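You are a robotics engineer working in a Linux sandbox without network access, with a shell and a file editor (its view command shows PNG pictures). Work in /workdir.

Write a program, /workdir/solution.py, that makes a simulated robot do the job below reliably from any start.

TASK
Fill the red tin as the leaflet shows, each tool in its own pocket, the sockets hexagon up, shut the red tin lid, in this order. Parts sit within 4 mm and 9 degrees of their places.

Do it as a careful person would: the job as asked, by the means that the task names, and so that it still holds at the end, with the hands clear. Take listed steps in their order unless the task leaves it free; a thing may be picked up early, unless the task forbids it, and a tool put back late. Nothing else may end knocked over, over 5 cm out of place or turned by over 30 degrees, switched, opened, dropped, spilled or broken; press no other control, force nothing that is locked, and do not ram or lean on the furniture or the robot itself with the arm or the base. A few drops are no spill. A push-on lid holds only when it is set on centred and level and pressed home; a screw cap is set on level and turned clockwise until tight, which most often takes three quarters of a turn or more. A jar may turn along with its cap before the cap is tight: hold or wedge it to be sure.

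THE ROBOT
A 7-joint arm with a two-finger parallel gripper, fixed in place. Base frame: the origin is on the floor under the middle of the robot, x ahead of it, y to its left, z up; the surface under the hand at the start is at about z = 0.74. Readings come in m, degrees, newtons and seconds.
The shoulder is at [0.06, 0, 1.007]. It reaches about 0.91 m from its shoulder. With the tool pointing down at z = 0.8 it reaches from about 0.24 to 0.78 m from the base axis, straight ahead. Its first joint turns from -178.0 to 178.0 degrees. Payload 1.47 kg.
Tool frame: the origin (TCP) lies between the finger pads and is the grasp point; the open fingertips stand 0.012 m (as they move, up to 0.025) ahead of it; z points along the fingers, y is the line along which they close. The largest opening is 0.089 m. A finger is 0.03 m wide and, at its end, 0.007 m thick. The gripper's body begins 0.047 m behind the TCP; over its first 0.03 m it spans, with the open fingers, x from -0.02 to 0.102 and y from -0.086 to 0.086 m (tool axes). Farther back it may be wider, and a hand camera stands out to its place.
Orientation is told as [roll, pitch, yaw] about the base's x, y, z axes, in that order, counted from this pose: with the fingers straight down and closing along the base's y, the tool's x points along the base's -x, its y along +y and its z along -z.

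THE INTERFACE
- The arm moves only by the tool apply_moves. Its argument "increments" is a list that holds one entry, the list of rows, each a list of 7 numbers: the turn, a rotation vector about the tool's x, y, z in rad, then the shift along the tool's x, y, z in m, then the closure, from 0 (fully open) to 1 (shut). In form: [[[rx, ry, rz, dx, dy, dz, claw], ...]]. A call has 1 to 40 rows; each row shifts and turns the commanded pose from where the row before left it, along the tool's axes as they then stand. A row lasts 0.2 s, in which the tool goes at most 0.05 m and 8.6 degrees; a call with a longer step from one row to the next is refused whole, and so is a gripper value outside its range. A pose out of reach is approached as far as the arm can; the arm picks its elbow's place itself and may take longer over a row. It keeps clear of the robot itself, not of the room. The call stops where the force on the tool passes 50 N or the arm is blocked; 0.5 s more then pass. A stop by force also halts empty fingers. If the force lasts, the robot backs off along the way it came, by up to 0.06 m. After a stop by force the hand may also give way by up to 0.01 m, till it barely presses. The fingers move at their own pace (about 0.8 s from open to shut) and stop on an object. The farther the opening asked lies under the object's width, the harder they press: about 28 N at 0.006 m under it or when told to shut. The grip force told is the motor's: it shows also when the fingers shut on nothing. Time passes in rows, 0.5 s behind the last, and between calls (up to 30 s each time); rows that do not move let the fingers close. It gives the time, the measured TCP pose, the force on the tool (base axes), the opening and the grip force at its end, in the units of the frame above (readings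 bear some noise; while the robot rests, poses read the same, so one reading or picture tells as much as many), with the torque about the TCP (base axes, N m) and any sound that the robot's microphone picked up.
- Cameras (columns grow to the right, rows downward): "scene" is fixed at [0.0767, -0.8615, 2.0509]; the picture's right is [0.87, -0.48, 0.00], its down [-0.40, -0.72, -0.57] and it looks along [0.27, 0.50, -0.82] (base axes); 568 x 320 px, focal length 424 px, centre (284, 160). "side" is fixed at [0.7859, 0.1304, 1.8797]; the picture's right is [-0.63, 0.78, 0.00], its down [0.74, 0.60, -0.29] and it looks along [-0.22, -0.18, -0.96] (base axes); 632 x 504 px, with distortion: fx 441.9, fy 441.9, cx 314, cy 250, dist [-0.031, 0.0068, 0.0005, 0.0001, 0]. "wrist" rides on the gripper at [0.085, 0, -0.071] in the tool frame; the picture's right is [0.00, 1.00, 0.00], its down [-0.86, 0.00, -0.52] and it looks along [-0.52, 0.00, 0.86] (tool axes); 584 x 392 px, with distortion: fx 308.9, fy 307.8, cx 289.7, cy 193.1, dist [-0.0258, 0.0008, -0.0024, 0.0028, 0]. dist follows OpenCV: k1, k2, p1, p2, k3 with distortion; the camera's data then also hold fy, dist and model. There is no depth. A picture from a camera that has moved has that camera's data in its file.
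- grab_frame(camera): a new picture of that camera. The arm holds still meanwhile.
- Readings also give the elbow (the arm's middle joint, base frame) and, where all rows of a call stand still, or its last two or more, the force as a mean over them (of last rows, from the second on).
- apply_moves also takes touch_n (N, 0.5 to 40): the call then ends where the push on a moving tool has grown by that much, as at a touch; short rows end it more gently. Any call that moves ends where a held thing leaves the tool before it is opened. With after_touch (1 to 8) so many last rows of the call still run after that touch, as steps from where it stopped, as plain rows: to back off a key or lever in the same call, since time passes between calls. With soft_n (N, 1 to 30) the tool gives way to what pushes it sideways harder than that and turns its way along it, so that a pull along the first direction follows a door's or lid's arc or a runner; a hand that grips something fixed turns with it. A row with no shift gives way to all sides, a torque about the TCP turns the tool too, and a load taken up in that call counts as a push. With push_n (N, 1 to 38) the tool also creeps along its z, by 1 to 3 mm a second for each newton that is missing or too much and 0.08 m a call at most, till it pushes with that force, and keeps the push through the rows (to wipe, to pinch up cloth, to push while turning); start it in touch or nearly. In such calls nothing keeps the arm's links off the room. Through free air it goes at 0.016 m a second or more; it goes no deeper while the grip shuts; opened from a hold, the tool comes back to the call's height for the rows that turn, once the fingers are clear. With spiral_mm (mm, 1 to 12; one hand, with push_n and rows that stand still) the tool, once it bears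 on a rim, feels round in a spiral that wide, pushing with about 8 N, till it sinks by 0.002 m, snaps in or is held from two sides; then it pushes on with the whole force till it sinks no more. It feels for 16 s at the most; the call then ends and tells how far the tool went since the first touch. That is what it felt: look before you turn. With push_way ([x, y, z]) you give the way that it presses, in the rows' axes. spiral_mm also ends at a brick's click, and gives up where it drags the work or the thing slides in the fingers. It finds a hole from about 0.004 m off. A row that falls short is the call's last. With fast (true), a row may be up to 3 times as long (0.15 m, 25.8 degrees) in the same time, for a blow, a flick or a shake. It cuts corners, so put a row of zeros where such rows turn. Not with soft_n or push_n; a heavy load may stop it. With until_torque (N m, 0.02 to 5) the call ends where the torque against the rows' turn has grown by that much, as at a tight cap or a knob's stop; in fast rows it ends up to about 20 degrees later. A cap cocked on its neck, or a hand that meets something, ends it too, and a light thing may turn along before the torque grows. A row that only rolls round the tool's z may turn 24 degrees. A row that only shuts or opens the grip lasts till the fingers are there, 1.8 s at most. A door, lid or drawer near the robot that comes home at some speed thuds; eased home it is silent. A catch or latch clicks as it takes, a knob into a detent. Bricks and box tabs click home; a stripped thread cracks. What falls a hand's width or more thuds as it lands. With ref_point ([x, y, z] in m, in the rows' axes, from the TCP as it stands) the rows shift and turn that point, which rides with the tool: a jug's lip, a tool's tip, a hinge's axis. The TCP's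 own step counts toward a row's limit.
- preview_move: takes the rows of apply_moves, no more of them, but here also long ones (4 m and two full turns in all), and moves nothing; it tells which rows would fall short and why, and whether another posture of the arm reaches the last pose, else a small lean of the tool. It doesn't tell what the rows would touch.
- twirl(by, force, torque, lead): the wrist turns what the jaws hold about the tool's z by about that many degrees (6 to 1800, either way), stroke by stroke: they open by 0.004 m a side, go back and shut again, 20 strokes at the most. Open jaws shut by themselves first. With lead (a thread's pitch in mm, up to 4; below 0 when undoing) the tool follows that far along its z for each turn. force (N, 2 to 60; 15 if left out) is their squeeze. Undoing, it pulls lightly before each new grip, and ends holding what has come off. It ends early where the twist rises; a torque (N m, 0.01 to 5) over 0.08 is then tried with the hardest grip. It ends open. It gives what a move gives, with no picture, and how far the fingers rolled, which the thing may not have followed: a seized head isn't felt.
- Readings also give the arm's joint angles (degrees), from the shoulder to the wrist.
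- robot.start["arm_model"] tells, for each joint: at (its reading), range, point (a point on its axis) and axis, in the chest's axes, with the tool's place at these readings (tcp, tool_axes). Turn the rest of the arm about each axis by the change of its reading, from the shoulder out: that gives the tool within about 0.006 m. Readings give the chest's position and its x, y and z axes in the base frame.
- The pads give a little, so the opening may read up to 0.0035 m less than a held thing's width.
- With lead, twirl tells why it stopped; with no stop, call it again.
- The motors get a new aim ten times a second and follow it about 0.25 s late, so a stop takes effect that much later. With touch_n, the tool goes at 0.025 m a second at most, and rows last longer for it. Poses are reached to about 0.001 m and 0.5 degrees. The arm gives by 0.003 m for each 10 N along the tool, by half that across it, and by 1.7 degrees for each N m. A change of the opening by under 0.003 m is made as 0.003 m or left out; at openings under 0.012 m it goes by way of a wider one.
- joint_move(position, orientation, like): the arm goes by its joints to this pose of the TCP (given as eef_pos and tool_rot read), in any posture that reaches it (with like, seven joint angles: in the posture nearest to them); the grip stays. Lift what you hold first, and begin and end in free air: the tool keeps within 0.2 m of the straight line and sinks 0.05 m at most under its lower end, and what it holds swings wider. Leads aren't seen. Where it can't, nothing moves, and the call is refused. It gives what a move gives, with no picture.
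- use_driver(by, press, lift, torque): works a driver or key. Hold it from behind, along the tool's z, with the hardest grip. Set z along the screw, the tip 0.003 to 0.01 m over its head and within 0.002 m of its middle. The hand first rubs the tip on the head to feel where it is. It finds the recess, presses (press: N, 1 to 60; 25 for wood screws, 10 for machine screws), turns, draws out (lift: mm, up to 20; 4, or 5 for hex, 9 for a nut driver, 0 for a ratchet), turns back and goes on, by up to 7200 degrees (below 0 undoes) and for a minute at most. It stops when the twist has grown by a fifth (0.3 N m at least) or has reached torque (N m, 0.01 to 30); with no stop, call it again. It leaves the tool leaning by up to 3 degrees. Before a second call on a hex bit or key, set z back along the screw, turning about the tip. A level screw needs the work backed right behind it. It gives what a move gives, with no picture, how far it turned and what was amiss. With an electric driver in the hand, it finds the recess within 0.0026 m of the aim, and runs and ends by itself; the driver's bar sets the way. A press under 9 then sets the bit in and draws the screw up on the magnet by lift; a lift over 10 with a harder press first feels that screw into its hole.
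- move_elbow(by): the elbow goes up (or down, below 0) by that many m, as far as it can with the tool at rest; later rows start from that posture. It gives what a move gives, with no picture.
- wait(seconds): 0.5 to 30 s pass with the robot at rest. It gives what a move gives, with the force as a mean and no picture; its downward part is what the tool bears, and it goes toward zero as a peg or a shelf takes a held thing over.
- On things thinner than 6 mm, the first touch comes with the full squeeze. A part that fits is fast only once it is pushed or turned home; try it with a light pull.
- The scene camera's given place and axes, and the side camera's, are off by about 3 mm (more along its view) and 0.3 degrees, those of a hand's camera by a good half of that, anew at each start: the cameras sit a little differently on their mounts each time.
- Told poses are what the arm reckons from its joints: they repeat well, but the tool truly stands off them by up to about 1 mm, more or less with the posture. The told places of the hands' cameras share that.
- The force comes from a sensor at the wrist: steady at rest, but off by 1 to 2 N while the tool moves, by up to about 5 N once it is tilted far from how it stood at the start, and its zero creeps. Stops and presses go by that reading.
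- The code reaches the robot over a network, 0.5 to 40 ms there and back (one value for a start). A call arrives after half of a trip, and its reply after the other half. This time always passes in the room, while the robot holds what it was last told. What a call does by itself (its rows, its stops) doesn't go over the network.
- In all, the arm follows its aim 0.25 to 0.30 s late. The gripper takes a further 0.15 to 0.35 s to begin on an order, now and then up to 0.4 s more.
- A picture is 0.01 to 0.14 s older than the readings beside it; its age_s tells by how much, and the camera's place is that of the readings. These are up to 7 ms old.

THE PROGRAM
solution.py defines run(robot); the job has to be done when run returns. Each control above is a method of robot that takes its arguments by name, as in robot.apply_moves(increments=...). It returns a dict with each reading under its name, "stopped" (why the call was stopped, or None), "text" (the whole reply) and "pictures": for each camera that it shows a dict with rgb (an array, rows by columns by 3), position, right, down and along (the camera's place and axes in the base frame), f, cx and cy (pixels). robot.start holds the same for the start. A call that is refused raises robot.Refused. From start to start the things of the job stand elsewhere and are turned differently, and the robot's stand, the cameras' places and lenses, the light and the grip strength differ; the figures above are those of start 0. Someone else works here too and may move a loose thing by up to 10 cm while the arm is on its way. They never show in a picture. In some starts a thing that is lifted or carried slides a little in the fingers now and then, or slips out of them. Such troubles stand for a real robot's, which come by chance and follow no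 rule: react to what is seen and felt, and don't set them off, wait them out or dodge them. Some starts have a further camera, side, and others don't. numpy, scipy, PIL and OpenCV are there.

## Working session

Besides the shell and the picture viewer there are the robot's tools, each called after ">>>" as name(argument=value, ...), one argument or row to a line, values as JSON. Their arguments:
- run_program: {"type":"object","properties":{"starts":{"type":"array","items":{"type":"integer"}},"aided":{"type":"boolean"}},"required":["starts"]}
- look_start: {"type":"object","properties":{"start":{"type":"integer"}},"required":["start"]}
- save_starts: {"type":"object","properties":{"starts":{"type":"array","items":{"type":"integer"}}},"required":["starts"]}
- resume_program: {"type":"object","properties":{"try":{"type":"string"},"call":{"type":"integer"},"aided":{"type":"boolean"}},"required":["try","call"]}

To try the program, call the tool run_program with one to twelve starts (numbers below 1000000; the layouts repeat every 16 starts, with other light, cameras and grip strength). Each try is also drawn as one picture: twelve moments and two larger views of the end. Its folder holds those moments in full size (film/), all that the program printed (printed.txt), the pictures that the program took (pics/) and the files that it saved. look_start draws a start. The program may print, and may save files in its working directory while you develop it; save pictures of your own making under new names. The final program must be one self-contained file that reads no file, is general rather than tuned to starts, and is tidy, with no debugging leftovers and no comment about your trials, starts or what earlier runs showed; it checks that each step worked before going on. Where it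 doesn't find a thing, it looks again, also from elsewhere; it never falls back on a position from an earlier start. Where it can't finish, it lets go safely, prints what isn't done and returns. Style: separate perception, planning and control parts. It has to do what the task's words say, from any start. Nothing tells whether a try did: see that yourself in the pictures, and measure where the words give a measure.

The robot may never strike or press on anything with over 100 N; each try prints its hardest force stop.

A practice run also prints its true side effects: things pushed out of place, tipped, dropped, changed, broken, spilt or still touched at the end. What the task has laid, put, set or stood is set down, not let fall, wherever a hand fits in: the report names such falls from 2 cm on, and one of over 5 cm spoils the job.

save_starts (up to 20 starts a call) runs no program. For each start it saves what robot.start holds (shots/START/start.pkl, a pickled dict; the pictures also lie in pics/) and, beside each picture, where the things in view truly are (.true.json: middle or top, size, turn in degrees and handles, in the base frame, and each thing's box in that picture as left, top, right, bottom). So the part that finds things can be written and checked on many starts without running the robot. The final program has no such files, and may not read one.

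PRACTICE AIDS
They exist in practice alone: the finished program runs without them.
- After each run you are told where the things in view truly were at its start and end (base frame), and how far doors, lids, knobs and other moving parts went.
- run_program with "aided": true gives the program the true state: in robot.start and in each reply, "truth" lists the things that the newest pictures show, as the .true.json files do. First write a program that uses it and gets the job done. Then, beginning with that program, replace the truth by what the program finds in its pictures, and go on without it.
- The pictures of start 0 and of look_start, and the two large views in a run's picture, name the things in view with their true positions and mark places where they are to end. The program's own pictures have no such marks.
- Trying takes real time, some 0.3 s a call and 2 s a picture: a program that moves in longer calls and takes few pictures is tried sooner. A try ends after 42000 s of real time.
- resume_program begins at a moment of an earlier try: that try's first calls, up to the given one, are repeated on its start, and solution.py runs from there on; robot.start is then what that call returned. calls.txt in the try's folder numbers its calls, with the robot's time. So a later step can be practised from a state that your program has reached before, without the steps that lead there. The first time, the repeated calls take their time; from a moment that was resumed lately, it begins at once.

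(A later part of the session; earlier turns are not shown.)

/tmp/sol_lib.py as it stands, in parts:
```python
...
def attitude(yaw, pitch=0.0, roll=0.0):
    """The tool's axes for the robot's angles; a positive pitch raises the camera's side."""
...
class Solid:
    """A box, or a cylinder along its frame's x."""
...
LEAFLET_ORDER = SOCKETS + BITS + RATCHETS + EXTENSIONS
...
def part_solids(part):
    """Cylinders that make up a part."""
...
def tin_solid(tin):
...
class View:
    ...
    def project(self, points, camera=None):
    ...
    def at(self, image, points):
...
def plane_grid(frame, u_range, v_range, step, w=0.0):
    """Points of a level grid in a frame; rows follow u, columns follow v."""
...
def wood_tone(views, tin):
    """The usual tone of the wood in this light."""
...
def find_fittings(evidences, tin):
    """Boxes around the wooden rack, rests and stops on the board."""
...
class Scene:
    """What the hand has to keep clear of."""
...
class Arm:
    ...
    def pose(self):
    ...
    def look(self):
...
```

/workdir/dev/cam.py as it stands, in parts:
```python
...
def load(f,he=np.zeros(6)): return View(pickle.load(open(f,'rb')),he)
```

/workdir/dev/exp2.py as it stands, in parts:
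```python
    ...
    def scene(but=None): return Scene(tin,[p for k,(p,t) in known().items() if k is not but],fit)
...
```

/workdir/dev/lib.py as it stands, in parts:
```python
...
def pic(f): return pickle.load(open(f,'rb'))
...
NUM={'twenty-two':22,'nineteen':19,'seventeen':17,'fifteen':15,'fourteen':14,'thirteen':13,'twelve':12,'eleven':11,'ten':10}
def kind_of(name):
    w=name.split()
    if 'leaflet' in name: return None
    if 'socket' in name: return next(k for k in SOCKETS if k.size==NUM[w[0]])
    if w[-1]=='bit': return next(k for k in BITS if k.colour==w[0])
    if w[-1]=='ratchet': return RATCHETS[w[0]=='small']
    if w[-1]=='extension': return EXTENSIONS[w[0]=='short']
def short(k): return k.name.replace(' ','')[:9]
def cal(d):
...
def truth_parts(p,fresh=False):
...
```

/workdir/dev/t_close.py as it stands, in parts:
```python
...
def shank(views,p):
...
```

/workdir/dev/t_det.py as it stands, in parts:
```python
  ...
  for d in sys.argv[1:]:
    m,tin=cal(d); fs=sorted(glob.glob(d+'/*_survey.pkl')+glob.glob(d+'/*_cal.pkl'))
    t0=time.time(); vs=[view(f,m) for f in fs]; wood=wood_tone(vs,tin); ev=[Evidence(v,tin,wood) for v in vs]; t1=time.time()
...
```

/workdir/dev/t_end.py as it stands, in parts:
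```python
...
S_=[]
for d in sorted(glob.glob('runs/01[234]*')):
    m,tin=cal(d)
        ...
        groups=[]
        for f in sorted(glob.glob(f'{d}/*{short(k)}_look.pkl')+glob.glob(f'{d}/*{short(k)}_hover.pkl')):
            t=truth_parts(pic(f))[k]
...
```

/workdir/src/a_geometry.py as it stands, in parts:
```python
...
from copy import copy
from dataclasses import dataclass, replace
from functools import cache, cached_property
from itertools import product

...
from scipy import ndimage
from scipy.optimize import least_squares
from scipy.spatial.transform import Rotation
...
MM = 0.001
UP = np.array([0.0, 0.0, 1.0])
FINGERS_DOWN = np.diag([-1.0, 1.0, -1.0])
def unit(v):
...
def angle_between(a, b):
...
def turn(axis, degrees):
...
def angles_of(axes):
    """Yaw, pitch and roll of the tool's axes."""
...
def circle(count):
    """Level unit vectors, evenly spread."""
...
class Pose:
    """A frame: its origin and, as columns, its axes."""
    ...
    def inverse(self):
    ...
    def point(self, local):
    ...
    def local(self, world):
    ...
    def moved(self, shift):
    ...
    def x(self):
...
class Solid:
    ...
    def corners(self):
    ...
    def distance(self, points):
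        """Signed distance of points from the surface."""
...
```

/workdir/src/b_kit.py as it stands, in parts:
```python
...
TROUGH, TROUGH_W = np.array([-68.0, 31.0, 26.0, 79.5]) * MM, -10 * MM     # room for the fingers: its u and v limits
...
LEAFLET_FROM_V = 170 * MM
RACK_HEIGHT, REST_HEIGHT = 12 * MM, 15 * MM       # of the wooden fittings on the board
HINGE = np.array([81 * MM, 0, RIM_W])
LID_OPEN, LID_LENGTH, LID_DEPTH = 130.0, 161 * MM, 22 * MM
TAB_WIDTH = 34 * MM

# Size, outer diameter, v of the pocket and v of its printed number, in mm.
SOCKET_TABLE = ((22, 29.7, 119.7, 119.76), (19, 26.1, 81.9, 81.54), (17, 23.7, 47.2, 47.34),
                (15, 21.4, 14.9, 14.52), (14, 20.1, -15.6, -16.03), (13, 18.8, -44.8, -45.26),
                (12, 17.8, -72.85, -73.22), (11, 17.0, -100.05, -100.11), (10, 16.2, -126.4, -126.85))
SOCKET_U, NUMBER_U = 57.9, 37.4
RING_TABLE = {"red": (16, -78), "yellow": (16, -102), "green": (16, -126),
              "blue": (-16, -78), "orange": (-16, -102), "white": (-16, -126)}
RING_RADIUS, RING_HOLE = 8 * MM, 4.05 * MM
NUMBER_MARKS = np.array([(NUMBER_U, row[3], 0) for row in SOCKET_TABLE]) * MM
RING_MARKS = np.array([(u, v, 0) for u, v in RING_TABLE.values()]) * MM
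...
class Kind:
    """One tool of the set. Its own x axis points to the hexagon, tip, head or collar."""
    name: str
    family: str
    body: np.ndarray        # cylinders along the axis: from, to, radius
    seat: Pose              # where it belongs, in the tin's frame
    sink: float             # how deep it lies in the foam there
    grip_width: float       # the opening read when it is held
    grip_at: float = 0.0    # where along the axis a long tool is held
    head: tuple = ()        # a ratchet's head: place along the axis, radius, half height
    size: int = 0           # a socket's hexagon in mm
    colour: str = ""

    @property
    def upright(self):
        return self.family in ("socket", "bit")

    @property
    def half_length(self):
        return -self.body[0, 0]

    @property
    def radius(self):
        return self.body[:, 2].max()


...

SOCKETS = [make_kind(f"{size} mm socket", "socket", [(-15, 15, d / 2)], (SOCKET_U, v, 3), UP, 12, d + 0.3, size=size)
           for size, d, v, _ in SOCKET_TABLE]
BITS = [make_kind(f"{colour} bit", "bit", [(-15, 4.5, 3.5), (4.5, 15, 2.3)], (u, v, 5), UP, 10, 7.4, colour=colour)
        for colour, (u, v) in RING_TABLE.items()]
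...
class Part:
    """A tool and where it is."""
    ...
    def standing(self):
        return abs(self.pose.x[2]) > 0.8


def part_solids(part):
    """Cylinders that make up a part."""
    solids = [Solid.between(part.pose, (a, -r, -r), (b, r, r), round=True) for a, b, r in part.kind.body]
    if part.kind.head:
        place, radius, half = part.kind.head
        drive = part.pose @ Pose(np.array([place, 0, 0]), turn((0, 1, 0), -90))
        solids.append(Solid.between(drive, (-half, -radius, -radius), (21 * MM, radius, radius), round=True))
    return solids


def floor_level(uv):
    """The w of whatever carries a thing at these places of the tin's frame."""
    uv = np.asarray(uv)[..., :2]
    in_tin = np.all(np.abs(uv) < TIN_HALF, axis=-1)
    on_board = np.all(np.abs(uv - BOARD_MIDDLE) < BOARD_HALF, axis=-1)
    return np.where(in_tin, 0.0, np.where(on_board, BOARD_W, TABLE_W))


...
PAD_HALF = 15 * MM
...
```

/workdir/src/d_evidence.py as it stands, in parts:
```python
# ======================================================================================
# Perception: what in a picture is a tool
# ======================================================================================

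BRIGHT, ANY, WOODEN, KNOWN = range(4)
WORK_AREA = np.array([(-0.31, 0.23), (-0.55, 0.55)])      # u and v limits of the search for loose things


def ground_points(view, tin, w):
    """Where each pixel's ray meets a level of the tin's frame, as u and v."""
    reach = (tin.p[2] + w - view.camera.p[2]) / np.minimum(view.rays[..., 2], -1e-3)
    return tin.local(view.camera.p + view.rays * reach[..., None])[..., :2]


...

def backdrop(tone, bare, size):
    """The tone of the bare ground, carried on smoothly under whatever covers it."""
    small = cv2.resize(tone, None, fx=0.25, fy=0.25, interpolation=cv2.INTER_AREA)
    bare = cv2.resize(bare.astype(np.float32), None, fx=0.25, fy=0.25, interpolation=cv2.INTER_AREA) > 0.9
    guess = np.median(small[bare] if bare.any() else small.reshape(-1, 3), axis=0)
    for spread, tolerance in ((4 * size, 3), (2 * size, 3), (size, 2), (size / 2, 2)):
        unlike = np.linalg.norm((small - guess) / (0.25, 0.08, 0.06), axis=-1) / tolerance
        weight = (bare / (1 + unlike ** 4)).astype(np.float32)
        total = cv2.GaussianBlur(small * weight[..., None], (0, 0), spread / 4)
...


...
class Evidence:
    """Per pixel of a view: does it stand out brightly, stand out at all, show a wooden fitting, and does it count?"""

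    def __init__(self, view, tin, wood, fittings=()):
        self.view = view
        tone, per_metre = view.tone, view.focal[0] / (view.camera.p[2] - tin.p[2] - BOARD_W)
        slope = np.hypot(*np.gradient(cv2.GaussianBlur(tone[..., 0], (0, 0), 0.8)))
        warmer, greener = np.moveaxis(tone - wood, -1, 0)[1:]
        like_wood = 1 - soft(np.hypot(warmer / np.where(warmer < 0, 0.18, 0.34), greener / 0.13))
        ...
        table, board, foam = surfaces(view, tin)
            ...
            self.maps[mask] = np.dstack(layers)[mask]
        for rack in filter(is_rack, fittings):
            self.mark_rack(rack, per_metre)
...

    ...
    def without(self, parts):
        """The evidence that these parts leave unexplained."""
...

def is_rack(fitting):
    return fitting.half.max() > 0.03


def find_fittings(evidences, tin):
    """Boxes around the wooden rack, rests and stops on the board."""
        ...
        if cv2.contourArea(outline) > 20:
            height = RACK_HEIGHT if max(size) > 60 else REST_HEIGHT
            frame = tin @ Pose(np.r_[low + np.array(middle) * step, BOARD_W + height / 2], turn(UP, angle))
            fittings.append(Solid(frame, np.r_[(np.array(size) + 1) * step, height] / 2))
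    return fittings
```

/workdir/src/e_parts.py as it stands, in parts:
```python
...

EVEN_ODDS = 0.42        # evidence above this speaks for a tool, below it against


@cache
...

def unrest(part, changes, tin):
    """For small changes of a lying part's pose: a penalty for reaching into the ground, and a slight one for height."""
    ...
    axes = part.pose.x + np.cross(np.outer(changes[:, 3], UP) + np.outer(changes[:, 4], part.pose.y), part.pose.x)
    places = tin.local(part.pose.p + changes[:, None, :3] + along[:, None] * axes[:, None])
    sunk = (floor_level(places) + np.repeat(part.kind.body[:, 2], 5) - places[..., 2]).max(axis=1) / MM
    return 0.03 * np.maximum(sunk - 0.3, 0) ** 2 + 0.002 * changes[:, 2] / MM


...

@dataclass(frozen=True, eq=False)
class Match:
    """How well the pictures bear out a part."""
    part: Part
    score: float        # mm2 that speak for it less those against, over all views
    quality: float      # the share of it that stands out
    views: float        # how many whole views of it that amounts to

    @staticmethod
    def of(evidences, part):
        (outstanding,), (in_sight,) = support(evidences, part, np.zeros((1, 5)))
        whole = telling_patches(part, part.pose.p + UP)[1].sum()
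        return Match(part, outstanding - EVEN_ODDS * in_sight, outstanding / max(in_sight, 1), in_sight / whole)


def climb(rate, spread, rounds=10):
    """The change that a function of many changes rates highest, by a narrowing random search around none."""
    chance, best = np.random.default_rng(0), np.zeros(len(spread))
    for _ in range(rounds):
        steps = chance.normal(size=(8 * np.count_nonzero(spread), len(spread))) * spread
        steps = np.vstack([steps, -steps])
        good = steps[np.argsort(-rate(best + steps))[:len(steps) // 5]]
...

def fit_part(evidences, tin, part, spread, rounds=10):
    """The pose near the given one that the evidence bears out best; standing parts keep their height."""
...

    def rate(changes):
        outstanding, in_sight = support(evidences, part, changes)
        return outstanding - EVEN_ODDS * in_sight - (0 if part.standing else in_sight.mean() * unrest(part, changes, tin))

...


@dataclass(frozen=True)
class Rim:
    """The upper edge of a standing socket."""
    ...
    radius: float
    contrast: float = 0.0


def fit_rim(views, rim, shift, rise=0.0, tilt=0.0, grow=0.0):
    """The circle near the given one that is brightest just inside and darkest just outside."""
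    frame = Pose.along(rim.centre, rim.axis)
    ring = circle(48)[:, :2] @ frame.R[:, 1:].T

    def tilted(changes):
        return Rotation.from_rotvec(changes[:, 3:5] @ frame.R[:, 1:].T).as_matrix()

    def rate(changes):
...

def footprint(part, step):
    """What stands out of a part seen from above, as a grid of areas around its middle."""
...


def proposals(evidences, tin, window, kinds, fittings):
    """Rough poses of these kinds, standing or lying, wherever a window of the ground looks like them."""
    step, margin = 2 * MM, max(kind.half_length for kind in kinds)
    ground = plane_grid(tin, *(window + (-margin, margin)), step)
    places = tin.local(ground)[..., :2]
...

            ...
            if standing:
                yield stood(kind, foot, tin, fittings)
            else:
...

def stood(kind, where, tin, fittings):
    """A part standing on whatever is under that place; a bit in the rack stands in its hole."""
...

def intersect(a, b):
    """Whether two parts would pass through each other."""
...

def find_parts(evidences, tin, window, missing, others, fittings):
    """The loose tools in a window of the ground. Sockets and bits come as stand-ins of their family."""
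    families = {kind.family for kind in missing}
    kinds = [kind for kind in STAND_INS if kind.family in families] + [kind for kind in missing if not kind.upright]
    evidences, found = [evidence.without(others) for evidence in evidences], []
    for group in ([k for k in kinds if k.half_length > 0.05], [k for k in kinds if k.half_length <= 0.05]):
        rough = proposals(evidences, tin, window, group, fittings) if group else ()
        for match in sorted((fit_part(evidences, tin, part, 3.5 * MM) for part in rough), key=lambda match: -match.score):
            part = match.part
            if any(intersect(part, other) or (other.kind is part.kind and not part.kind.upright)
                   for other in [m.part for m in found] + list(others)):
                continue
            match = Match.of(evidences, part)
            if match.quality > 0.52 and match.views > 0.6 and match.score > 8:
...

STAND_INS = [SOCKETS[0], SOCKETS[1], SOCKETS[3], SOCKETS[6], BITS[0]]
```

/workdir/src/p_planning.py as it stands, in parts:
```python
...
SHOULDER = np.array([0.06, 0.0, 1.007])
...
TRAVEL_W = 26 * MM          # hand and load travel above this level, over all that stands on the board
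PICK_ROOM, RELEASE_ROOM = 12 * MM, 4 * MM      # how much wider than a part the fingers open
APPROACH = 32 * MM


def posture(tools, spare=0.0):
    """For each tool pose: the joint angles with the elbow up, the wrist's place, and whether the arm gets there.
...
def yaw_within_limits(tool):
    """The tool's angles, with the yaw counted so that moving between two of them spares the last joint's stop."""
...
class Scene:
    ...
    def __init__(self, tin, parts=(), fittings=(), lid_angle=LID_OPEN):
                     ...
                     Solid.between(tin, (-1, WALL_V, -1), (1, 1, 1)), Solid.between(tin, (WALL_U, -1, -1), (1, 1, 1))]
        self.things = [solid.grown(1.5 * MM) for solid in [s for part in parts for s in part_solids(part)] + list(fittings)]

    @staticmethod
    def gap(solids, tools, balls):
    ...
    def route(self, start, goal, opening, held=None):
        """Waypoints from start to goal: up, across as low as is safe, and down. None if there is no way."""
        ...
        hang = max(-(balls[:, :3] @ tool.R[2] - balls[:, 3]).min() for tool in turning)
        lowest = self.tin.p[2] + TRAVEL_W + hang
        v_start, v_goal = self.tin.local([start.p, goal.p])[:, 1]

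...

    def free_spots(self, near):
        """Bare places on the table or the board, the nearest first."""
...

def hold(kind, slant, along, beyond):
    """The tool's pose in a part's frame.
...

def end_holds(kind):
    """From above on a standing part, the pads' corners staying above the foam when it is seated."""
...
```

```bash
cd /workdir && python3 - <<'E'
s=open('src/a_geometry.py').read()
s=s.replace("from dataclasses import dataclass, replace","from dataclasses import dataclass, field, replace")
s=s.replace("from scipy.optimize import least_squares","from scipy.optimize import least_squares, linear_sum_assignment")
open('src/a_geometry.py','w').write(s)

s=open('src/b_kit.py').read()
s=s.replace('''# Size, outer diameter, v of the pocket and v of its printed number, in mm.
SOCKET_TABLE = ((22, 29.7, 119.7, 119.76), (19, 26.1, 81.9, 81.54), (17, 23.7, 47.2, 47.34),
                (15, 21.4, 14.9, 14.52), (14, 20.1, -15.6, -16.03), (13, 18.8, -44.8, -45.26),
                (12, 17.8, -72.85, -73.22), (11, 17.0, -100.05, -100.11), (10, 16.2, -126.4, -126.85))
''','''# Size, outer diameter, diameter along the middle of the rim, v of the pocket and v of its printed number, in mm.
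SOCKET_TABLE = ((22, 29.7, 27.7, 119.7, 119.76), (19, 26.1, 24.05, 81.9, 81.54), (17, 23.7, 21.55, 47.2, 47.34),
                (15, 21.4, 19.2, 14.9, 14.52), (14, 20.1, 18.0, -15.6, -16.03), (13, 18.8, 16.65, -44.8, -45.26),
                (12, 17.8, 15.55, -72.85, -73.22), (11, 17.0, 14.5, -100.05, -100.11), (10, 16.2, 13.5, -126.4, -126.85))
''').replace("(NUMBER_U, row[3], 0)","(NUMBER_U, row[-1], 0)")
s=s.replace('''    size: int = 0           # a socket's hexagon in mm
''','''    ring: float = 0.0       # a socket's diameter along the middle of its rim
''')
s=s.replace('''UP, 12, d + 0.3, size=size)
           for size, d, v, _ in SOCKET_TABLE]''','''UP, 12, d + 0.1, ring=ring * MM)
           for size, d, ring, v, _ in SOCKET_TABLE]''').replace("UP, 10, 7.4, colour=colour)","UP, 10, 6.8, colour=colour)")
s=s.replace('''        return abs(self.pose.x[2]) > 0.8

''','''        return abs(self.pose.x[2]) > 0.8

    @property
    def fallen(self):
        """Whether a socket or bit lies on its side or stands on its head."""
        return self.kind.upright and self.pose.x[2] <= 0.8

    def reversed(self):
        return Part(self.kind, Pose.along(self.pose.p, -self.pose.x))

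''')
s=s.replace('''def floor_level(uv):
    """The w of whatever carries a thing at these places of the tin's frame."""''','''def floor_level(uv, foam=0.0):
    """The w of the foam, the board or the table at these places of the tin's frame."""''').replace("np.where(in_tin, 0.0,","np.where(in_tin, foam,")
open('src/b_kit.py','w').write(s)

s=open('src/d_evidence.py').read()
s=s.replace('''def ground_points(''','''@dataclass(frozen=True, eq=False)
class Bench:
    """What stays put: the tin, the tone of the wood, the tones of the foam and its rings, and the fittings."""
    tin: Pose
    wood: np.ndarray = None
    tints: dict = None
    fittings: tuple = ()

    @property
    def racks(self):
        return [fitting for fitting in self.fittings if fitting.half.max() > RACK_LENGTH / 2]

    def floor(self, points, foam=0.0, rack=RACK_HEIGHT):
        """The height of whatever carries a thing at these points."""
        level = self.tin.p[2] + floor_level(self.tin.local(points), foam)
        for solid in self.racks:
            level = level + rack * np.all(np.abs(solid.frame.local(points))[..., :2] < solid.half[:2] - 2 * MM, axis=-1)
        return level


def ground_points(''',1)
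s=s.replace('''    def __init__(self, view, tin, wood, fittings=()):
        self.view = view
''','''    def __init__(self, view, bench):
        self.view, tin = view, bench.tin
''').replace("np.moveaxis(tone - wood, -1, 0)","np.moveaxis(tone - bench.wood, -1, 0)").replace("for rack in filter(is_rack, fittings):","for rack in bench.racks:")
s=s.replace('''def is_rack(fitting):
    return fitting.half.max() > 0.03


''','').replace("RACK_HEIGHT if max(size) > 60 else","RACK_HEIGHT if max(size) * step > RACK_LENGTH else").replace("    return fittings\n","    return tuple(fittings)\n")
s=s.replace('''def backdrop(''','''def foam_tints(views, tin):
    """The tones of the coloured rings, and of the holes in them, in this light."""
    def tint(points):
        seen = [view.at(view.tone, points)[view.at(view.free, points) > 0.5] for view in views]
        return np.median(np.concatenate(seen), axis=0)

    tints = {colour: tint(tin.point(mark + 6 * MM * circle(16))) for colour, mark in zip(RING_TABLE, RING_MARKS)}
    return {**tints, "hole": tint(tin.point(RING_MARKS))}


def backdrop(''',1)
open('src/d_evidence.py','w').write(s)
s=open('src/b_kit.py').read()
s=s.replace("RACK_HEIGHT, REST_HEIGHT = 12 * MM, 15 * MM       # of the wooden fittings on the board\n","RACK_HEIGHT, REST_HEIGHT = 12 * MM, 15 * MM       # of the wooden fittings on the board\nRACK_LENGTH = 60 * MM                             # a fitting longer than this is the rack for the bits\n")
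open('src/b_kit.py','w').write(s)

s=open('src/e_parts.py').read()
s=s.replace("def unrest(part, changes, tin):","def unrest(part, changes, bench):")
s=s.replace('''    places = tin.local(part.pose.p + changes[:, None, :3] + along[:, None] * axes[:, None])
    sunk = (floor_level(places) + np.repeat''','''    places = part.pose.p + changes[:, None, :3] + along[:, None] * axes[:, None]
    sunk = (bench.floor(places, foam=TROUGH_W) + np.repeat''')
s=s.replace("def fit_part(evidences, tin, part,","def fit_part(evidences, bench, part,").replace("unrest(part, changes, tin))","unrest(part, changes, bench))")
s=s.replace('''def proposals(evidences, tin, window, kinds, fittings):''','''def proposals(evidences, bench, window, kinds):''')
s=s.replace('''    step, margin = 2 * MM, max(kind.half_length for kind in kinds)
''','''    tin, step, margin = bench.tin, 2 * MM, max(kind.half_length for kind in kinds)
''').replace("yield stood(kind, foot, tin, fittings)","yield stood(kind, foot, bench)")
s=s[:s.index("def stood(")]+'''def stood(kind, where, bench):
    """A part standing on whatever is under that place; a bit in the rack stands in its hole."""
    level = bench.floor(where, rack=RACK_HEIGHT - kind.sink * (kind.family == "bit"))
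    return Part(kind, Pose.along(np.r_[where[:2], level + kind.half_length], UP))


'''+s[s.index("def intersect("):]
s=s.replace("def find_parts(evidences, tin, window, missing, others, fittings):","def find_parts(evidences, bench, window, missing, others):")
s=s.replace("proposals(evidences, tin, window, group, fittings)","proposals(evidences, bench, window, group)").replace("fit_part(evidences, tin, part, 3.5","fit_part(evidences, bench, part, 3.5")
s=s.replace('''    kinds = [kind for kind in STAND_INS if kind.family in families] + [kind for kind in missing if not kind.upright]
''','''    kinds = [kind for kind in STAND_INS if kind.family in families]
    kinds += [kind for kind in missing if not kind.upright and all(other.kind is not kind for other in others)]
''')
s=s.replace('''            if any(intersect(part, other) or (other.kind is part.kind and not part.kind.upright)
                   for other in [m.part for m in found] + list(others)):
                continue
''','''            if any(intersect(part, other) or (other.kind is part.kind and not part.kind.upright)
                   for other in [earlier.part for earlier in found] + list(others)):
                continue
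''')
s=s.replace('''

STAND_INS = [SOCKETS[0], SOCKETS[1], SOCKETS[3], SOCKETS[6], BITS[0]]
''','').replace("EVEN_ODDS = 0.42        # evidence above this speaks for a tool, below it against\n","EVEN_ODDS = 0.42        # evidence above this speaks for a tool, below it against\nSTAND_INS = [SOCKETS[0], SOCKETS[1], SOCKETS[3], SOCKETS[6], BITS[0]]\n")
rim=s[s.index("@dataclass(frozen=True)\nclass Rim:"):s.index("def footprint(")]
s=s.replace(rim,'')
open('src/e_parts.py','w').write(s.rstrip()+"\n\n\n")
open('src/f_details.py','w').write('''# ======================================================================================
# Perception: which tool it is, and which way up
# ======================================================================================

SHANK_SHADE = np.array([-0.55, 0.15, 0.05])      # the tone of a bit's side less that of its ring


'''+rim.replace('''    contrast: float = 0.0
''','''    contrast: float = 0.0

    @staticmethod
    def of(socket):
        axis = socket.pose.x * np.sign(socket.pose.x[2])
        return Rim(socket.pose.p + socket.kind.half_length * axis, axis, socket.kind.radius)

    def socket(self):
        kind = min(SOCKETS, key=lambda kind: abs(kind.radius - 0.2 * MM - self.radius))
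        return Part(kind, Pose.along(self.centre - kind.half_length * self.axis, self.axis))
''')+'''def find_rim(views, socket):
    """The rim of a socket that stands about there, upright unless it clearly leans or is raised."""
    rough = Rim.of(socket)
    upright = max((fit_rim(views, replace(rough, radius=rough.radius + more), 1.2 * MM, grow=0.8 * MM)
                   for more in (-1.5 * MM, 0, 1.5 * MM)), key=lambda rim: rim.contrast)
    leaning = max((fit_rim(views, replace(upright, centre=upright.centre + UP * rise), 1.2 * MM, 2 * MM, 10, 0.6 * MM)
                   for rise in (-4 * MM, 0, 4 * MM)), key=lambda rim: rim.contrast)
    if leaning.contrast < 1.25 * upright.contrast:
        return upright
    return leaning if angle_between(leaning.axis, UP) > 6 else replace(leaning, axis=UP)


def ring_size(view, rim):
    """The diameter of the bright ring on a socket's top, and the weight that this reading deserves.

    The ring is hard to measure where it mirrors the dark hand.
    """
    step = 0.1 * MM
    spokes = circle(48)[:, :2] @ Pose.along(rim.centre, rim.axis).R[:, 1:].T
    spokes = spokes[view.at(view.free, rim.centre + rim.radius * spokes) > 0.5]
    if len(spokes) < 16:
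        return 2 * rim.radius - 2 * MM, (3 * MM) ** -2
    radii = rim.radius - 0.9 * MM + np.arange(-40, 41) * step
    grey = view.at(view.grey, rim.centre + spokes[:, None] * radii[:, None])
    blur = 1.2 * np.linalg.norm(view.camera.p - rim.centre) / view.focal[0] / step
    ridge = -ndimage.gaussian_filter1d(grey, blur, axis=1, order=2) * blur ** 2
    peak = 27 + ridge.mean(axis=0)[27:54].argmax()
    clarity = np.percentile(ridge[:, peak] / (grey[:, peak] + 30), 25)
    return 2 * radii[peak], (0.15 * MM + 0.9 * MM * max(1 - clarity / 0.075, 0) ** 1.5) ** -2


def near_side(view, part, radius, along, around):
    """Points on the side of a part that faces the camera; rows go round it, columns along it."""
    facing = unit(part.pose.local(view.camera.p) * (0, 1, 1))
    spokes = np.outer(np.cos(np.radians(around)), facing) + np.outer(np.sin(np.radians(around)), np.cross(facing, (1, 0, 0)))
    return part.pose.point(radius * spokes[:, None] + np.outer(along, (1, 0, 0)))


def hexagon_ahead(views, socket):
    """Above zero if the socket's axis points to its hexagon: its number is printed on that half."""
    along, votes = np.arange(-13, 13.1, 0.25) * MM, []
    half = (along > 1.4 * MM) & (along < 7.6 * MM)
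    for view in views:
        points = near_side(view, socket, socket.kind.radius - 0.3 * MM, along, np.linspace(-55, 55, 31))
        if view.at(view.free, points).min() > 0.5 and 15 < angle_between(socket.pose.x, view.camera.p - socket.pose.p) < 165:
            detail = np.abs(ndimage.gaussian_filter1d(np.log(view.at(view.grey, points) + 25), 2.5, axis=1, order=1))
            votes.append(np.log((detail[:, half].mean() + 1e-3) / (detail[:, half[::-1]].mean() + 1e-3)))
    return np.mean(votes) if votes else 0.0


def shank_tint(views, bit):
    """The tone of a bit's painted shank."""
    tones = [view.at(view.tone, near_side(view, bit, 3.2 * MM, np.linspace(-2.5, 2.5, 5) * MM, np.linspace(-30, 30, 5)))
             for view in views]
    return np.median(np.reshape(tones, (-1, 3)), axis=0)


def tint_gap(a, b):
    return np.linalg.norm((a - b) / (0.8, 0.25, 0.1))


@dataclass(eq=False)
class Sighting:
    """A loose tool as last seen. A socket's size and a bit's colour are known only from a close look."""
    part: Part
    studied: bool = False
    rings: list = field(default_factory=list)       # readings of a socket's ring, with their weights
    tint: np.ndarray = None

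    def misfit(self, kind, bench):
        """How unlike a kind of its family it is."""
        if kind.family == "bit":
            return tint_gap(self.tint, bench.tints[kind.colour] + SHANK_SHADE) ** 2
        if kind.family == "socket":
            sizes, weights = np.transpose(self.rings + [(self.part.kind.ring, (2.5 * MM) ** -2)])
            return np.sum(np.log1p((sizes - kind.ring) ** 2 * weights / 4))
        return float(self.part.kind is not kind)


def identify(sightings, kinds, bench):
    """The sighting for each kind, so that the whole family fits best."""
    misfits = np.array([[sighting.misfit(kind, bench) for sighting in sightings] for kind in kinds])
    return {kinds[row]: sightings[column] for row, column in zip(*linear_sum_assignment(misfits))}


def study(views, bench, place, missing, others):
    """The tool that close views show at about this place, or None."""
    evidences = [Evidence(view, bench) for view in views]
    found = find_parts(evidences, bench, bench.tin.local(place)[:2, None] + (-0.016, 0.016), missing, others)
    if not found:
        return None
    part = min(found, key=lambda match: np.linalg.norm((match.part.pose.p - place)[:2])).part
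    part = fit_part([evidence.without(others) for evidence in evidences], bench, part, 1.5 * MM).part
    if part.kind.family == "bit":
        return Sighting(part, True, tint=shank_tint(views, part))
    if part.kind.family != "socket":
        return Sighting(part, True)
    if not part.standing:
        return Sighting(part if hexagon_ahead(views, part) > 0 else part.reversed(), True)
    rim = find_rim(views, part)
    if hexagon_ahead(views, rim.socket()) < -0.2:
        return Sighting(rim.socket().reversed(), True)
    return Sighting(rim.socket(), True, rings=[ring_size(view, rim) for view in views])


def confirm(view, bench, sighting, others):
    """Whether a last look before the grip still shows a tool in its place; a socket is measured once more."""
    part = sighting.part
    if part.kind.family == "socket" and not part.fallen:
        rim = fit_rim([view], Rim.of(part), 0.7 * MM, grow=0.3 * MM)
        shift = rim.centre - Rim.of(part).centre
        if rim.contrast > 0.15 and np.linalg.norm(shift) < 2.5 * MM:
            sighting.part = Part(part.kind, part.pose.moved(shift))
            sighting.rings.append(ring_size(view, rim))
            return True
    match = Match.of([Evidence(view, bench).without(others)], part)
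    return match.quality > 0.4 or match.views < 0.1


def in_its_seat(views, bench, kind, others):
    """Whether close views show this kind of tool where it belongs."""
    seated = Part(kind, bench.tin @ kind.seat)
    if kind.family == "bit":
        tint = shank_tint(views, seated)
        return tint_gap(tint, bench.tints[kind.colour] + SHANK_SHADE) < tint_gap(tint, bench.tints["hole"])
    if kind.family == "socket":
        rim = fit_rim(views, Rim.of(seated), 0.7 * MM, 1 * MM, grow=0.3 * MM)
        return rim.contrast > 0.15 and np.linalg.norm(rim.centre - Rim.of(seated).centre) < 3.5 * MM
    match = fit_part([Evidence(view, bench).without(others) for view in views], bench, seated, 2 * MM)
    return (match.quality > 0.5 and np.linalg.norm(match.part.pose.p - seated.pose.p) < 3.5 * MM
            and angle_between(match.part.pose.x, seated.pose.x) < 6)


''')
s=open('dev/lib.py').read()
s=s.replace("if k.size==NUM[w[0]])","if size(k)==NUM[w[0]])").replace("def kind_of","def size(k): return int(k.name[:2])\ndef kind_of")
open('dev/lib.py','w').write(s)
E
sed -n 1,60p runs/014_start44/printed.txt | cut -c1-200 | head -5; ls shots shots/0; python3 -c "
import json;print(json.dumps(json.load(open('/workdir/start0/pics/000_side.true.json'))[:2]))" 2>&1 | cut -c1-600; ls shots/0/pics
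```

```text
shots:
0
1
10
11
12
13
14
15
2
3
4
5
6
7
8
9

shots/0:
pics
start.pkl
Traceback (most recent call last):
  File "<string>", line 2, in <module>
    import json;print(json.dumps(json.load(open('/workdir/start0/pics/000_side.true.json'))[:2]))
                                           ~~~~^^^^^^^^^^^^^^^^^^^^^^^^^^^^^^^^^^^^^^^^^^^
FileNotFoundError: [Errno 2] No such file or directory: '/workdir/start0/pics/000_side.true.json'
000_scene.json
000_scene.png
000_scene.true.json
000_side.json
000_side.png
000_side.true.json
000_wrist.json
000_wrist.png
000_wrist.true.json
```

```bash
cd /workdir && python3 - <<'E'
s=open('src/p_planning.py').read()
s=s[:s.index("def end_holds(kind):")]+'''def end_holds(kind, buried):
    """From above on a standing part, the pads' corners keeping clear of that much of its foot."""
    return [hold(kind, slant, buried - kind.half_length + above * MM + PAD_HALF * abs(np.sin(np.radians(slant))), 0)
            for slant in (0, -6, 6, -12, 12, -18, 18, -25, 25, -33, 33) for above in (3, 5)]


def side_holds(kind, shifts=(0,)):
    """From above on a lying part, at several depths."""
    deepest = [(depth * MM, lean) for depth in (5, 3.5, 2.4) for lean in (0, -6, 6, -12, 12)]
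    deepest += [(kind.radius - 1.5 * MM, lean) for lean in (0, -12, 12, -24, 24) if kind.family == "socket"]
    return [hold(kind, side * (90 + lean), kind.grip_at + shift, depth - PAD_HALF * abs(np.sin(np.radians(lean))))
            for shift in shifts for depth, lean in deepest for side in (-1, 1)
            if depth - PAD_HALF * abs(np.sin(np.radians(lean))) > (-2 if kind.upright else 1.5) * MM]


def corner_holds(kind):
    """Askew, so that the pads clear the floor both when the part lies and when it stands."""
    slants = (-30, 30, -60, 60, -38, 38, -52, 52) if kind.family == "socket" else (-30, 30)
    return [hold(kind, slant, 2 * MM - kind.half_length + PAD_HALF * abs(np.sin(np.radians(slant))),
                 kind.radius - 1.2 * MM - PAD_HALF * np.cos(np.radians(slant))) for slant in slants]


@dataclass(frozen=True)
class Transfer:
    """Where the tool takes a part, where it leaves it, and where the part then is."""
    part: Part
    pick: Pose
    place: Pose
    goal: Pose
    to_seat: bool


def tool_options(scene, kind, pose, grip, opening, steepest):
    """The workable tool poses for one hold, spun about the part's axis, each with its cost."""
    if abs(pose.x[2]) > 0.8:
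        spins = np.arange(0, 360, 15) + angles_of(scene.tin.R @ FINGERS_DOWN)[0]
    else:
        spins = np.add.outer([0, 180], [0] if kind.head else [0, -5, 5, -10, 10, -17, 17, -25, 25]).ravel()
    options = []
    for spin in spins:
        tool = pose @ Pose(np.zeros(3), turn((1, 0, 0), spin)) @ grip
        lean = angle_between(tool.z, -UP)
        if lean > steepest or scene.room([tool], opening) <= 0:
            continue
        way = [tool] + [tool.moved(share * APPROACH * back) for back in (-tool.z, UP) for share in (0.5, 1)]
        joints, _, reached = posture(way + [tool.moved(UP * 0.05)])
        room = scene.room(way, opening) if reached.all() else -1
        if room > 0:
            strain = (max(abs(joints[0, 6]) - 110, 0) + max(abs(joints[0, 4]) - 70, 0) + max(30 - joints[0, 5], 0)) / 10
            options.append((tool, lean / 3 + max(12 - room / MM, 0) + strain))
    return options


def find_transfer(scene, start, part, holds, goals, steepest, to_seat=False):
    """The best way to bring a part to the first of the goals that one of these holds can serve, or None."""
    kind = part.kind
    opening = kind.grip_width + PICK_ROOM

    @cache
    def has_route(hover):
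        return scene.route(start, hover, opening) is not None

    picks = [tool_options(scene, kind, part.pose, grip, opening, steepest) for grip in holds]
    picks = [[(pick, pick.moved(-pick.z * APPROACH), cost) for pick, cost in options] for options in picks]
    for goal in goals:
        candidates = []
        for rank, grip in enumerate(holds):
            for drop in () if not picks[rank] else (0, 3 * MM, 5 * MM, 7 * MM) if to_seat and not kind.upright else (0,):
                places = tool_options(scene, kind, goal.moved(UP * drop), grip, kind.grip_width + RELEASE_ROOM, steepest)
                for (pick, hover, pick_cost), (place, place_cost) in product(picks[rank], places):
                    yaw, _, roll = np.abs(yaw_within_limits(pick) - yaw_within_limits(place))
                    cost = rank / 5 + drop / MM + pick_cost + place_cost + yaw / (3 if kind.family == "bit" else 60)
                    candidates.append((cost + roll / 3, hover, Transfer(part, pick, place, goal.moved(UP * drop), to_seat)))
                if places:
                    break
        candidates = (transfer for _, hover, transfer in sorted(candidates, key=lambda c: c[0]) if has_route(hover))
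        for transfer in islice(candidates, 12):
            held = Part(kind, transfer.pick.inverse() @ part.pose)
            if scene.route(transfer.pick.moved(UP * LIFT), transfer.place.moved(UP * ABOVE), kind.grip_width, held):
                return transfer
    return None


def plan_step(scene, start, part):
    """The next transfer for a part: into its seat if that can be done, else to a bare place where it is better off."""
    kind = part.kind
    standing, lying = scene.bare_places(part, [UP]), scene.bare_places(part, [scene.tin.y, -scene.tin.y])
    if not kind.upright:
        shifts = np.array([0, -7, 7, -14, 14]) * MM
        ways = [(part, side_holds(kind), None, 35), (part, side_holds(kind, shifts[1:]), None, 35),
                (part, side_holds(kind, shifts), lying, 45)]
    elif not part.fallen:
        ways = [(part, end_holds(kind, kind.sink)[:14], None, 40),
                (part, end_holds(kind, kind.sink if kind.family == "bit" else 5 * MM), standing, 45)]
    elif not part.standing:
        ways = [(part, corner_holds(kind), standing, 65), (part, side_holds(kind), lying, 45)]
    else:
        ways = [(part.reversed(), corner_holds(kind), lying, 65), (part.reversed(), end_holds(kind, 5 * MM), standing, 45)]
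    for subject, holds, goals, steepest in ways:
        transfer = find_transfer(scene, start, subject, holds, goals or [scene.tin @ kind.seat], steepest, goals is None)
        if transfer:
            return transfer
    return None


'''
old=s[s.index("    def free_spots(self, near):"):s.index("def hold(kind")]
s=s.replace(old,'''    def bare_places(self, part, axes):
        """Poses with these axes in which a part would rest on bare, level ground in easy reach, the nearest first."""
        spots = plane_grid(self.tin, (-0.23, 0.2), (-0.48, 0.5), 0.02).reshape(-1, 3)
        spots = spots[np.abs(np.linalg.norm(spots[:, :2] - SHOULDER[:2], axis=1) - 0.48) < 0.11]
        along = np.linspace(-1, 1, 7)[:, None, None] * part.kind.half_length * axes[0] * (1, 1, 0)
        levels = floor_level(self.tin.local(spots + along + 0.035 * circle(8)[:, None, None]))
        spots = spots + np.outer(levels[0, 0], UP)
        room = np.min([solid.distance(spots + along) for solid in self.things + self.tall + [tin_solid(self.tin)]], axis=(0, 1))
        spots, taken = spots[(room > 0.04) & (np.ptp(levels, axis=(0, 1)) == 0)], []
        for spot in spots[np.argsort(np.linalg.norm(spots - part.pose.p, axis=1))]:
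            if len(taken) < 10 and all(np.linalg.norm(spot - other) > 0.05 for other in taken):
                taken.append(spot)
                yield from (Pose.along(spot + UP * (part.kind.half_length if axis[2] > 0.8 else part.kind.radius), axis) for axis in axes)


''')
s=s.replace("APPROACH = 32 * MM\n","APPROACH, LIFT, ABOVE = 32 * MM, 30 * MM, 20 * MM      # straight stretches before and after a grip, and before a release\n")
s=s.replace('''        lowest = self.tin.p[2] + TRAVEL_W + hang
''','''        lowest = self.travel_level + hang
''').replace('''for s in part_solids(part)] + list(fittings)]
''','''for s in part_solids(part)] + list(fittings)]
        self.travel_level = max([tin.p[2] + TRAVEL_W] + [solid.corners()[:, 2].max() + 2 * MM for solid in self.things])
''')
open('src/p_planning.py','w').write(s)
s=open('src/a_geometry.py').read()
s=s.replace("from itertools import product","from itertools import islice, product").replace("@dataclass(frozen=True)\nclass Pose","@dataclass(frozen=True, eq=False)\nclass Pose")
open('src/a_geometry.py','w').write(s)
E
python3 - <<'E'
import json,glob
d=json.load(open('/workdir/shots/0/pics/000_side.true.json')); print(type(d), list(d)[:5]); 
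t=d['things'] if 'things' in d else d
print(json.dumps(t[:2])[:700])
for s in range(16):
    n=set()
    for f in glob.glob(f'/workdir/shots/{s}/pics/*.true.json'):
        d=json.load(open(f)); d=d['things'] if 'things' in d else d
        n|={x['name'] for x in d}
    print(s,len(n),end='; ')
E
ls runs/008_start20 runs/009_start24 | head -30
```

```text
<class 'dict'> ['time_s', 'things']
[{"name": "twenty-two millimetre chrome socket", "centre": [0.747, 0.106, 0.767], "size": [0.03, 0.03, 0.03], "yaw": -126.0, "tilt": 0, "foot_top_z": [0.752, 0.782], "box": [307, 357, 321, 370]}, {"name": "nineteen millimetre chrome socket", "centre": [0.411, -0.107, 0.755], "size": [0.026, 0.026, 0.03], "yaw": -107.0, "tilt": 0, "foot_top_z": [0.74, 0.77], "box": [326, 207, 336, 220]}]
0 16; 1 16; 2 16; 3 16; 4 16; 5 16; 6 16; 7 16; 8 16; 9 16; 10 16; 11 16; 12 16; 13 16; 14 16; 15 16; runs/008_start20:
c00.pkl
c01.pkl
c02.pkl
c03.pkl
c04.pkl
c05.pkl
c06.pkl
c07.pkl
c08.pkl
c09.pkl
calls.txt
film
film.png
pics
printed.txt
s00.pkl
s01.pkl
s02.pkl
s03.pkl
s04.pkl
s05.pkl
s06.pkl
s07.pkl
s08.pkl
s09.pkl
s10.pkl
solution.py

runs/009_start24:
```

```bash
cd /workdir && cat > dev/t_plan.py <<'E'
from lib import *
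def layouts():
    if os.path.exists('/tmp/layouts.pkl'): return pickle.load(open('/tmp/layouts.pkl','rb'))
    out=[]
    for d in sorted(glob.glob('runs/01[234]*')):
        m,tin=cal(d); fs=sorted(glob.glob(d+'/*_survey.pkl')+glob.glob(d+'/*_cal.pkl')); vs=[view(f,m) for f in fs]
        b=Bench(tin,wood_tone(vs,tin)); fit=find_fittings([Evidence(v,b) for v in vs],tin)
        parts={}
        for k,p in truth_parts(pic(fs[-1])).items():
            g=sorted(glob.glob(f'{d}/*{short(k)}_look.pkl'))[:4]
            if k.family=='extension' and g:
                bb=replace(b,fittings=fit); s=study([view(f,m) for f in g],bb,p.pose.p,[k],[])
                if s: p=s.part
            parts[k.name]=(p.pose.p,p.pose.x)
        out.append((d[-2:],tin.p,tin.R,[(f.frame.p,f.frame.R,f.half) for f in fit],parts))
    pickle.dump(out,open('/tmp/layouts.pkl','wb')); return out
home=Pose(np.array([0.52,0,1.0]),attitude(180,20))
rng=np.random.default_rng(int(sys.argv[1]) if len(sys.argv)>1 else 0)
for name,p,R,fit,P in layouts():
    tin=Pose(p,R); fit=[Solid(Pose(a,b),c) for a,b,c in fit]
    parts={k:Part(k,Pose.along(*P[k.name])) for k in LEAFLET_ORDER if k.name in P}
    t0=time.time(); line=[]
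    for k in list(parts):
        steps=[]
        for i in range(4):
            sc=Scene(tin,[q for j,q in parts.items() if j is not k],fit); t1=time.time()
            t=plan_step(sc,home,parts[k])
            if t is None: steps.append('FAIL'); break
            if not t.to_seat or i or np.abs(angles_of(t.pick.R)[1:]).max()>15 or np.abs(angles_of(t.place.R)[1:]).max()>15: steps.append('%s%s>%s %.0fs'%('S' if t.to_seat else 'T',angles_of(t.pick.R).round().astype(int),angles_of(t.place.R).round().astype(int),time.time()-t1))
            if i==0: at=tin.local(parts[k].pose.p)*1e3
            parts[k]=Part(k,t.goal)
            if t.to_seat: break
        if steps: line.append(f'   {k.name} {(tin.local(P[k.name][0])*1e3).round()} '+' '.join(steps))
        parts[k]=Part(k,tin@k.seat)
    print(name,len(parts),'%.0f s'%(time.time()-t0)); print('\n'.join(line))
E
python3 dev/t_plan.py | grep -v '^$'
```

```text
40 19 18 s
41 19 18 s
   short extension [-112. -323.  -23.] FAIL
42 19 17 s
43 18 17 s
   13 mm socket [ -8. 392. -19.] T[-93 -30   0]>[-60  60   0] 0s S[-90   0   0]>[-90   0   0] 1s
   11 mm socket [199. 184.  -1.] T[-60 -25   0]>[-60 -25   0] 1s S[90  0  0]>[90  0  0] 1s
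44 19 18 s
   19 mm socket [-116.  223.   -9.] S[-126  -25    0]>[-90   0   0] 1s
   short extension [ -13. -373.  -22.] FAIL
45 19 19 s
   12 mm socket [200. 390. -19.] T[-91   0  10]>[-90   0   5] 1s T[-90 -38   0]>[-90  52   0] 0s S[90  0  0]>[90  0  0] 1s
46 19 18 s
47 19 17 s
48 19 19 s
   13 mm socket [-36. 384. -21.] T[-90 -30   0]>[-75  60   0] 0s S[90  0  0]>[90  0  0] 1s
   short extension [ -59. -367.  -14.] FAIL
49 19 19 s
   14 mm socket [-68. 384. -20.] T[-91 -30   0]>[-60  60   0] 0s S[-90   0   0]>[-90   0   0] 1s
50 19 18 s
   12 mm socket [ 17. 389. -20.] T[-89  60   0]>[-75 -30   0] 0s S[-90   0   0]>[-90   0   0] 1s
51 19 20 s
   19 mm socket [-135.  145.  -16.] T[-175    0    0]>[-90   0   0] 1s T[-90 -38   0]>[-135   52    0] 0s S[90  0  0]>[90  0  0] 1s
   11 mm socket [104. 164.  -2.] FAIL
   short extension [ -14. -371.  -14.] FAIL
```

```bash
cd /workdir && cat > dev/t_ortho.py <<'E'
from lib import *
L={l[0]:l for l in pickle.load(open('/tmp/layouts.pkl','rb'))}
ims=[]
for run,name,tag in (('41','short extension','survey'),('44','short extension','shortexte_look'),('48','short extension','shortexte_look'),('51','short extension','shortexte_look'),('51','11 mm socket','survey'),('46','short extension','shortexte_look')):
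    d=glob.glob('runs/01[234]*'+run)[0]; m,tin=cal(d); c,ax=L[run][4][name]
    vs=[view(f,m) for f in sorted(glob.glob(f'{d}/*{tag}.pkl'))]; v=min(vs,key=lambda v:np.linalg.norm((v.camera.p-c)[:2])+(v.at(v.free,c)<.5))
    g=plane_grid(Pose(c,tin.R),(-.07,.07),(-.07,.07),.00035)
    ims.append(np.clip(cv2.remap(v.rgb,v.project(g).astype(np.float32),None,cv2.INTER_CUBIC)[...,::-1]*1.3,0,255).astype(np.uint8)); print(run,tin.local(c)*1e3,ax)
cv2.imwrite('view/m.png',np.vstack([np.hstack(ims[:3]),np.hstack(ims[3:])]))
E
python3 dev/t_ortho.py
```

```text
41 [-111.69 -323.5   -23.  ] [-0.07  1.   -0.  ]
44 [ -13.28 -372.7   -22.  ] [-0.99 -0.08  0.07]
48 [ -59.11 -367.43  -14.39] [-0.6  -0.78 -0.18]
51 [ -14.49 -370.52  -14.25] [-0.22 -0.96 -0.18]
51 [103.83 164.02  -2.28] [0. 0. 1.]
46 [ -70.3  -358.37  -13.03] [-0.03 -0.98 -0.22]
```

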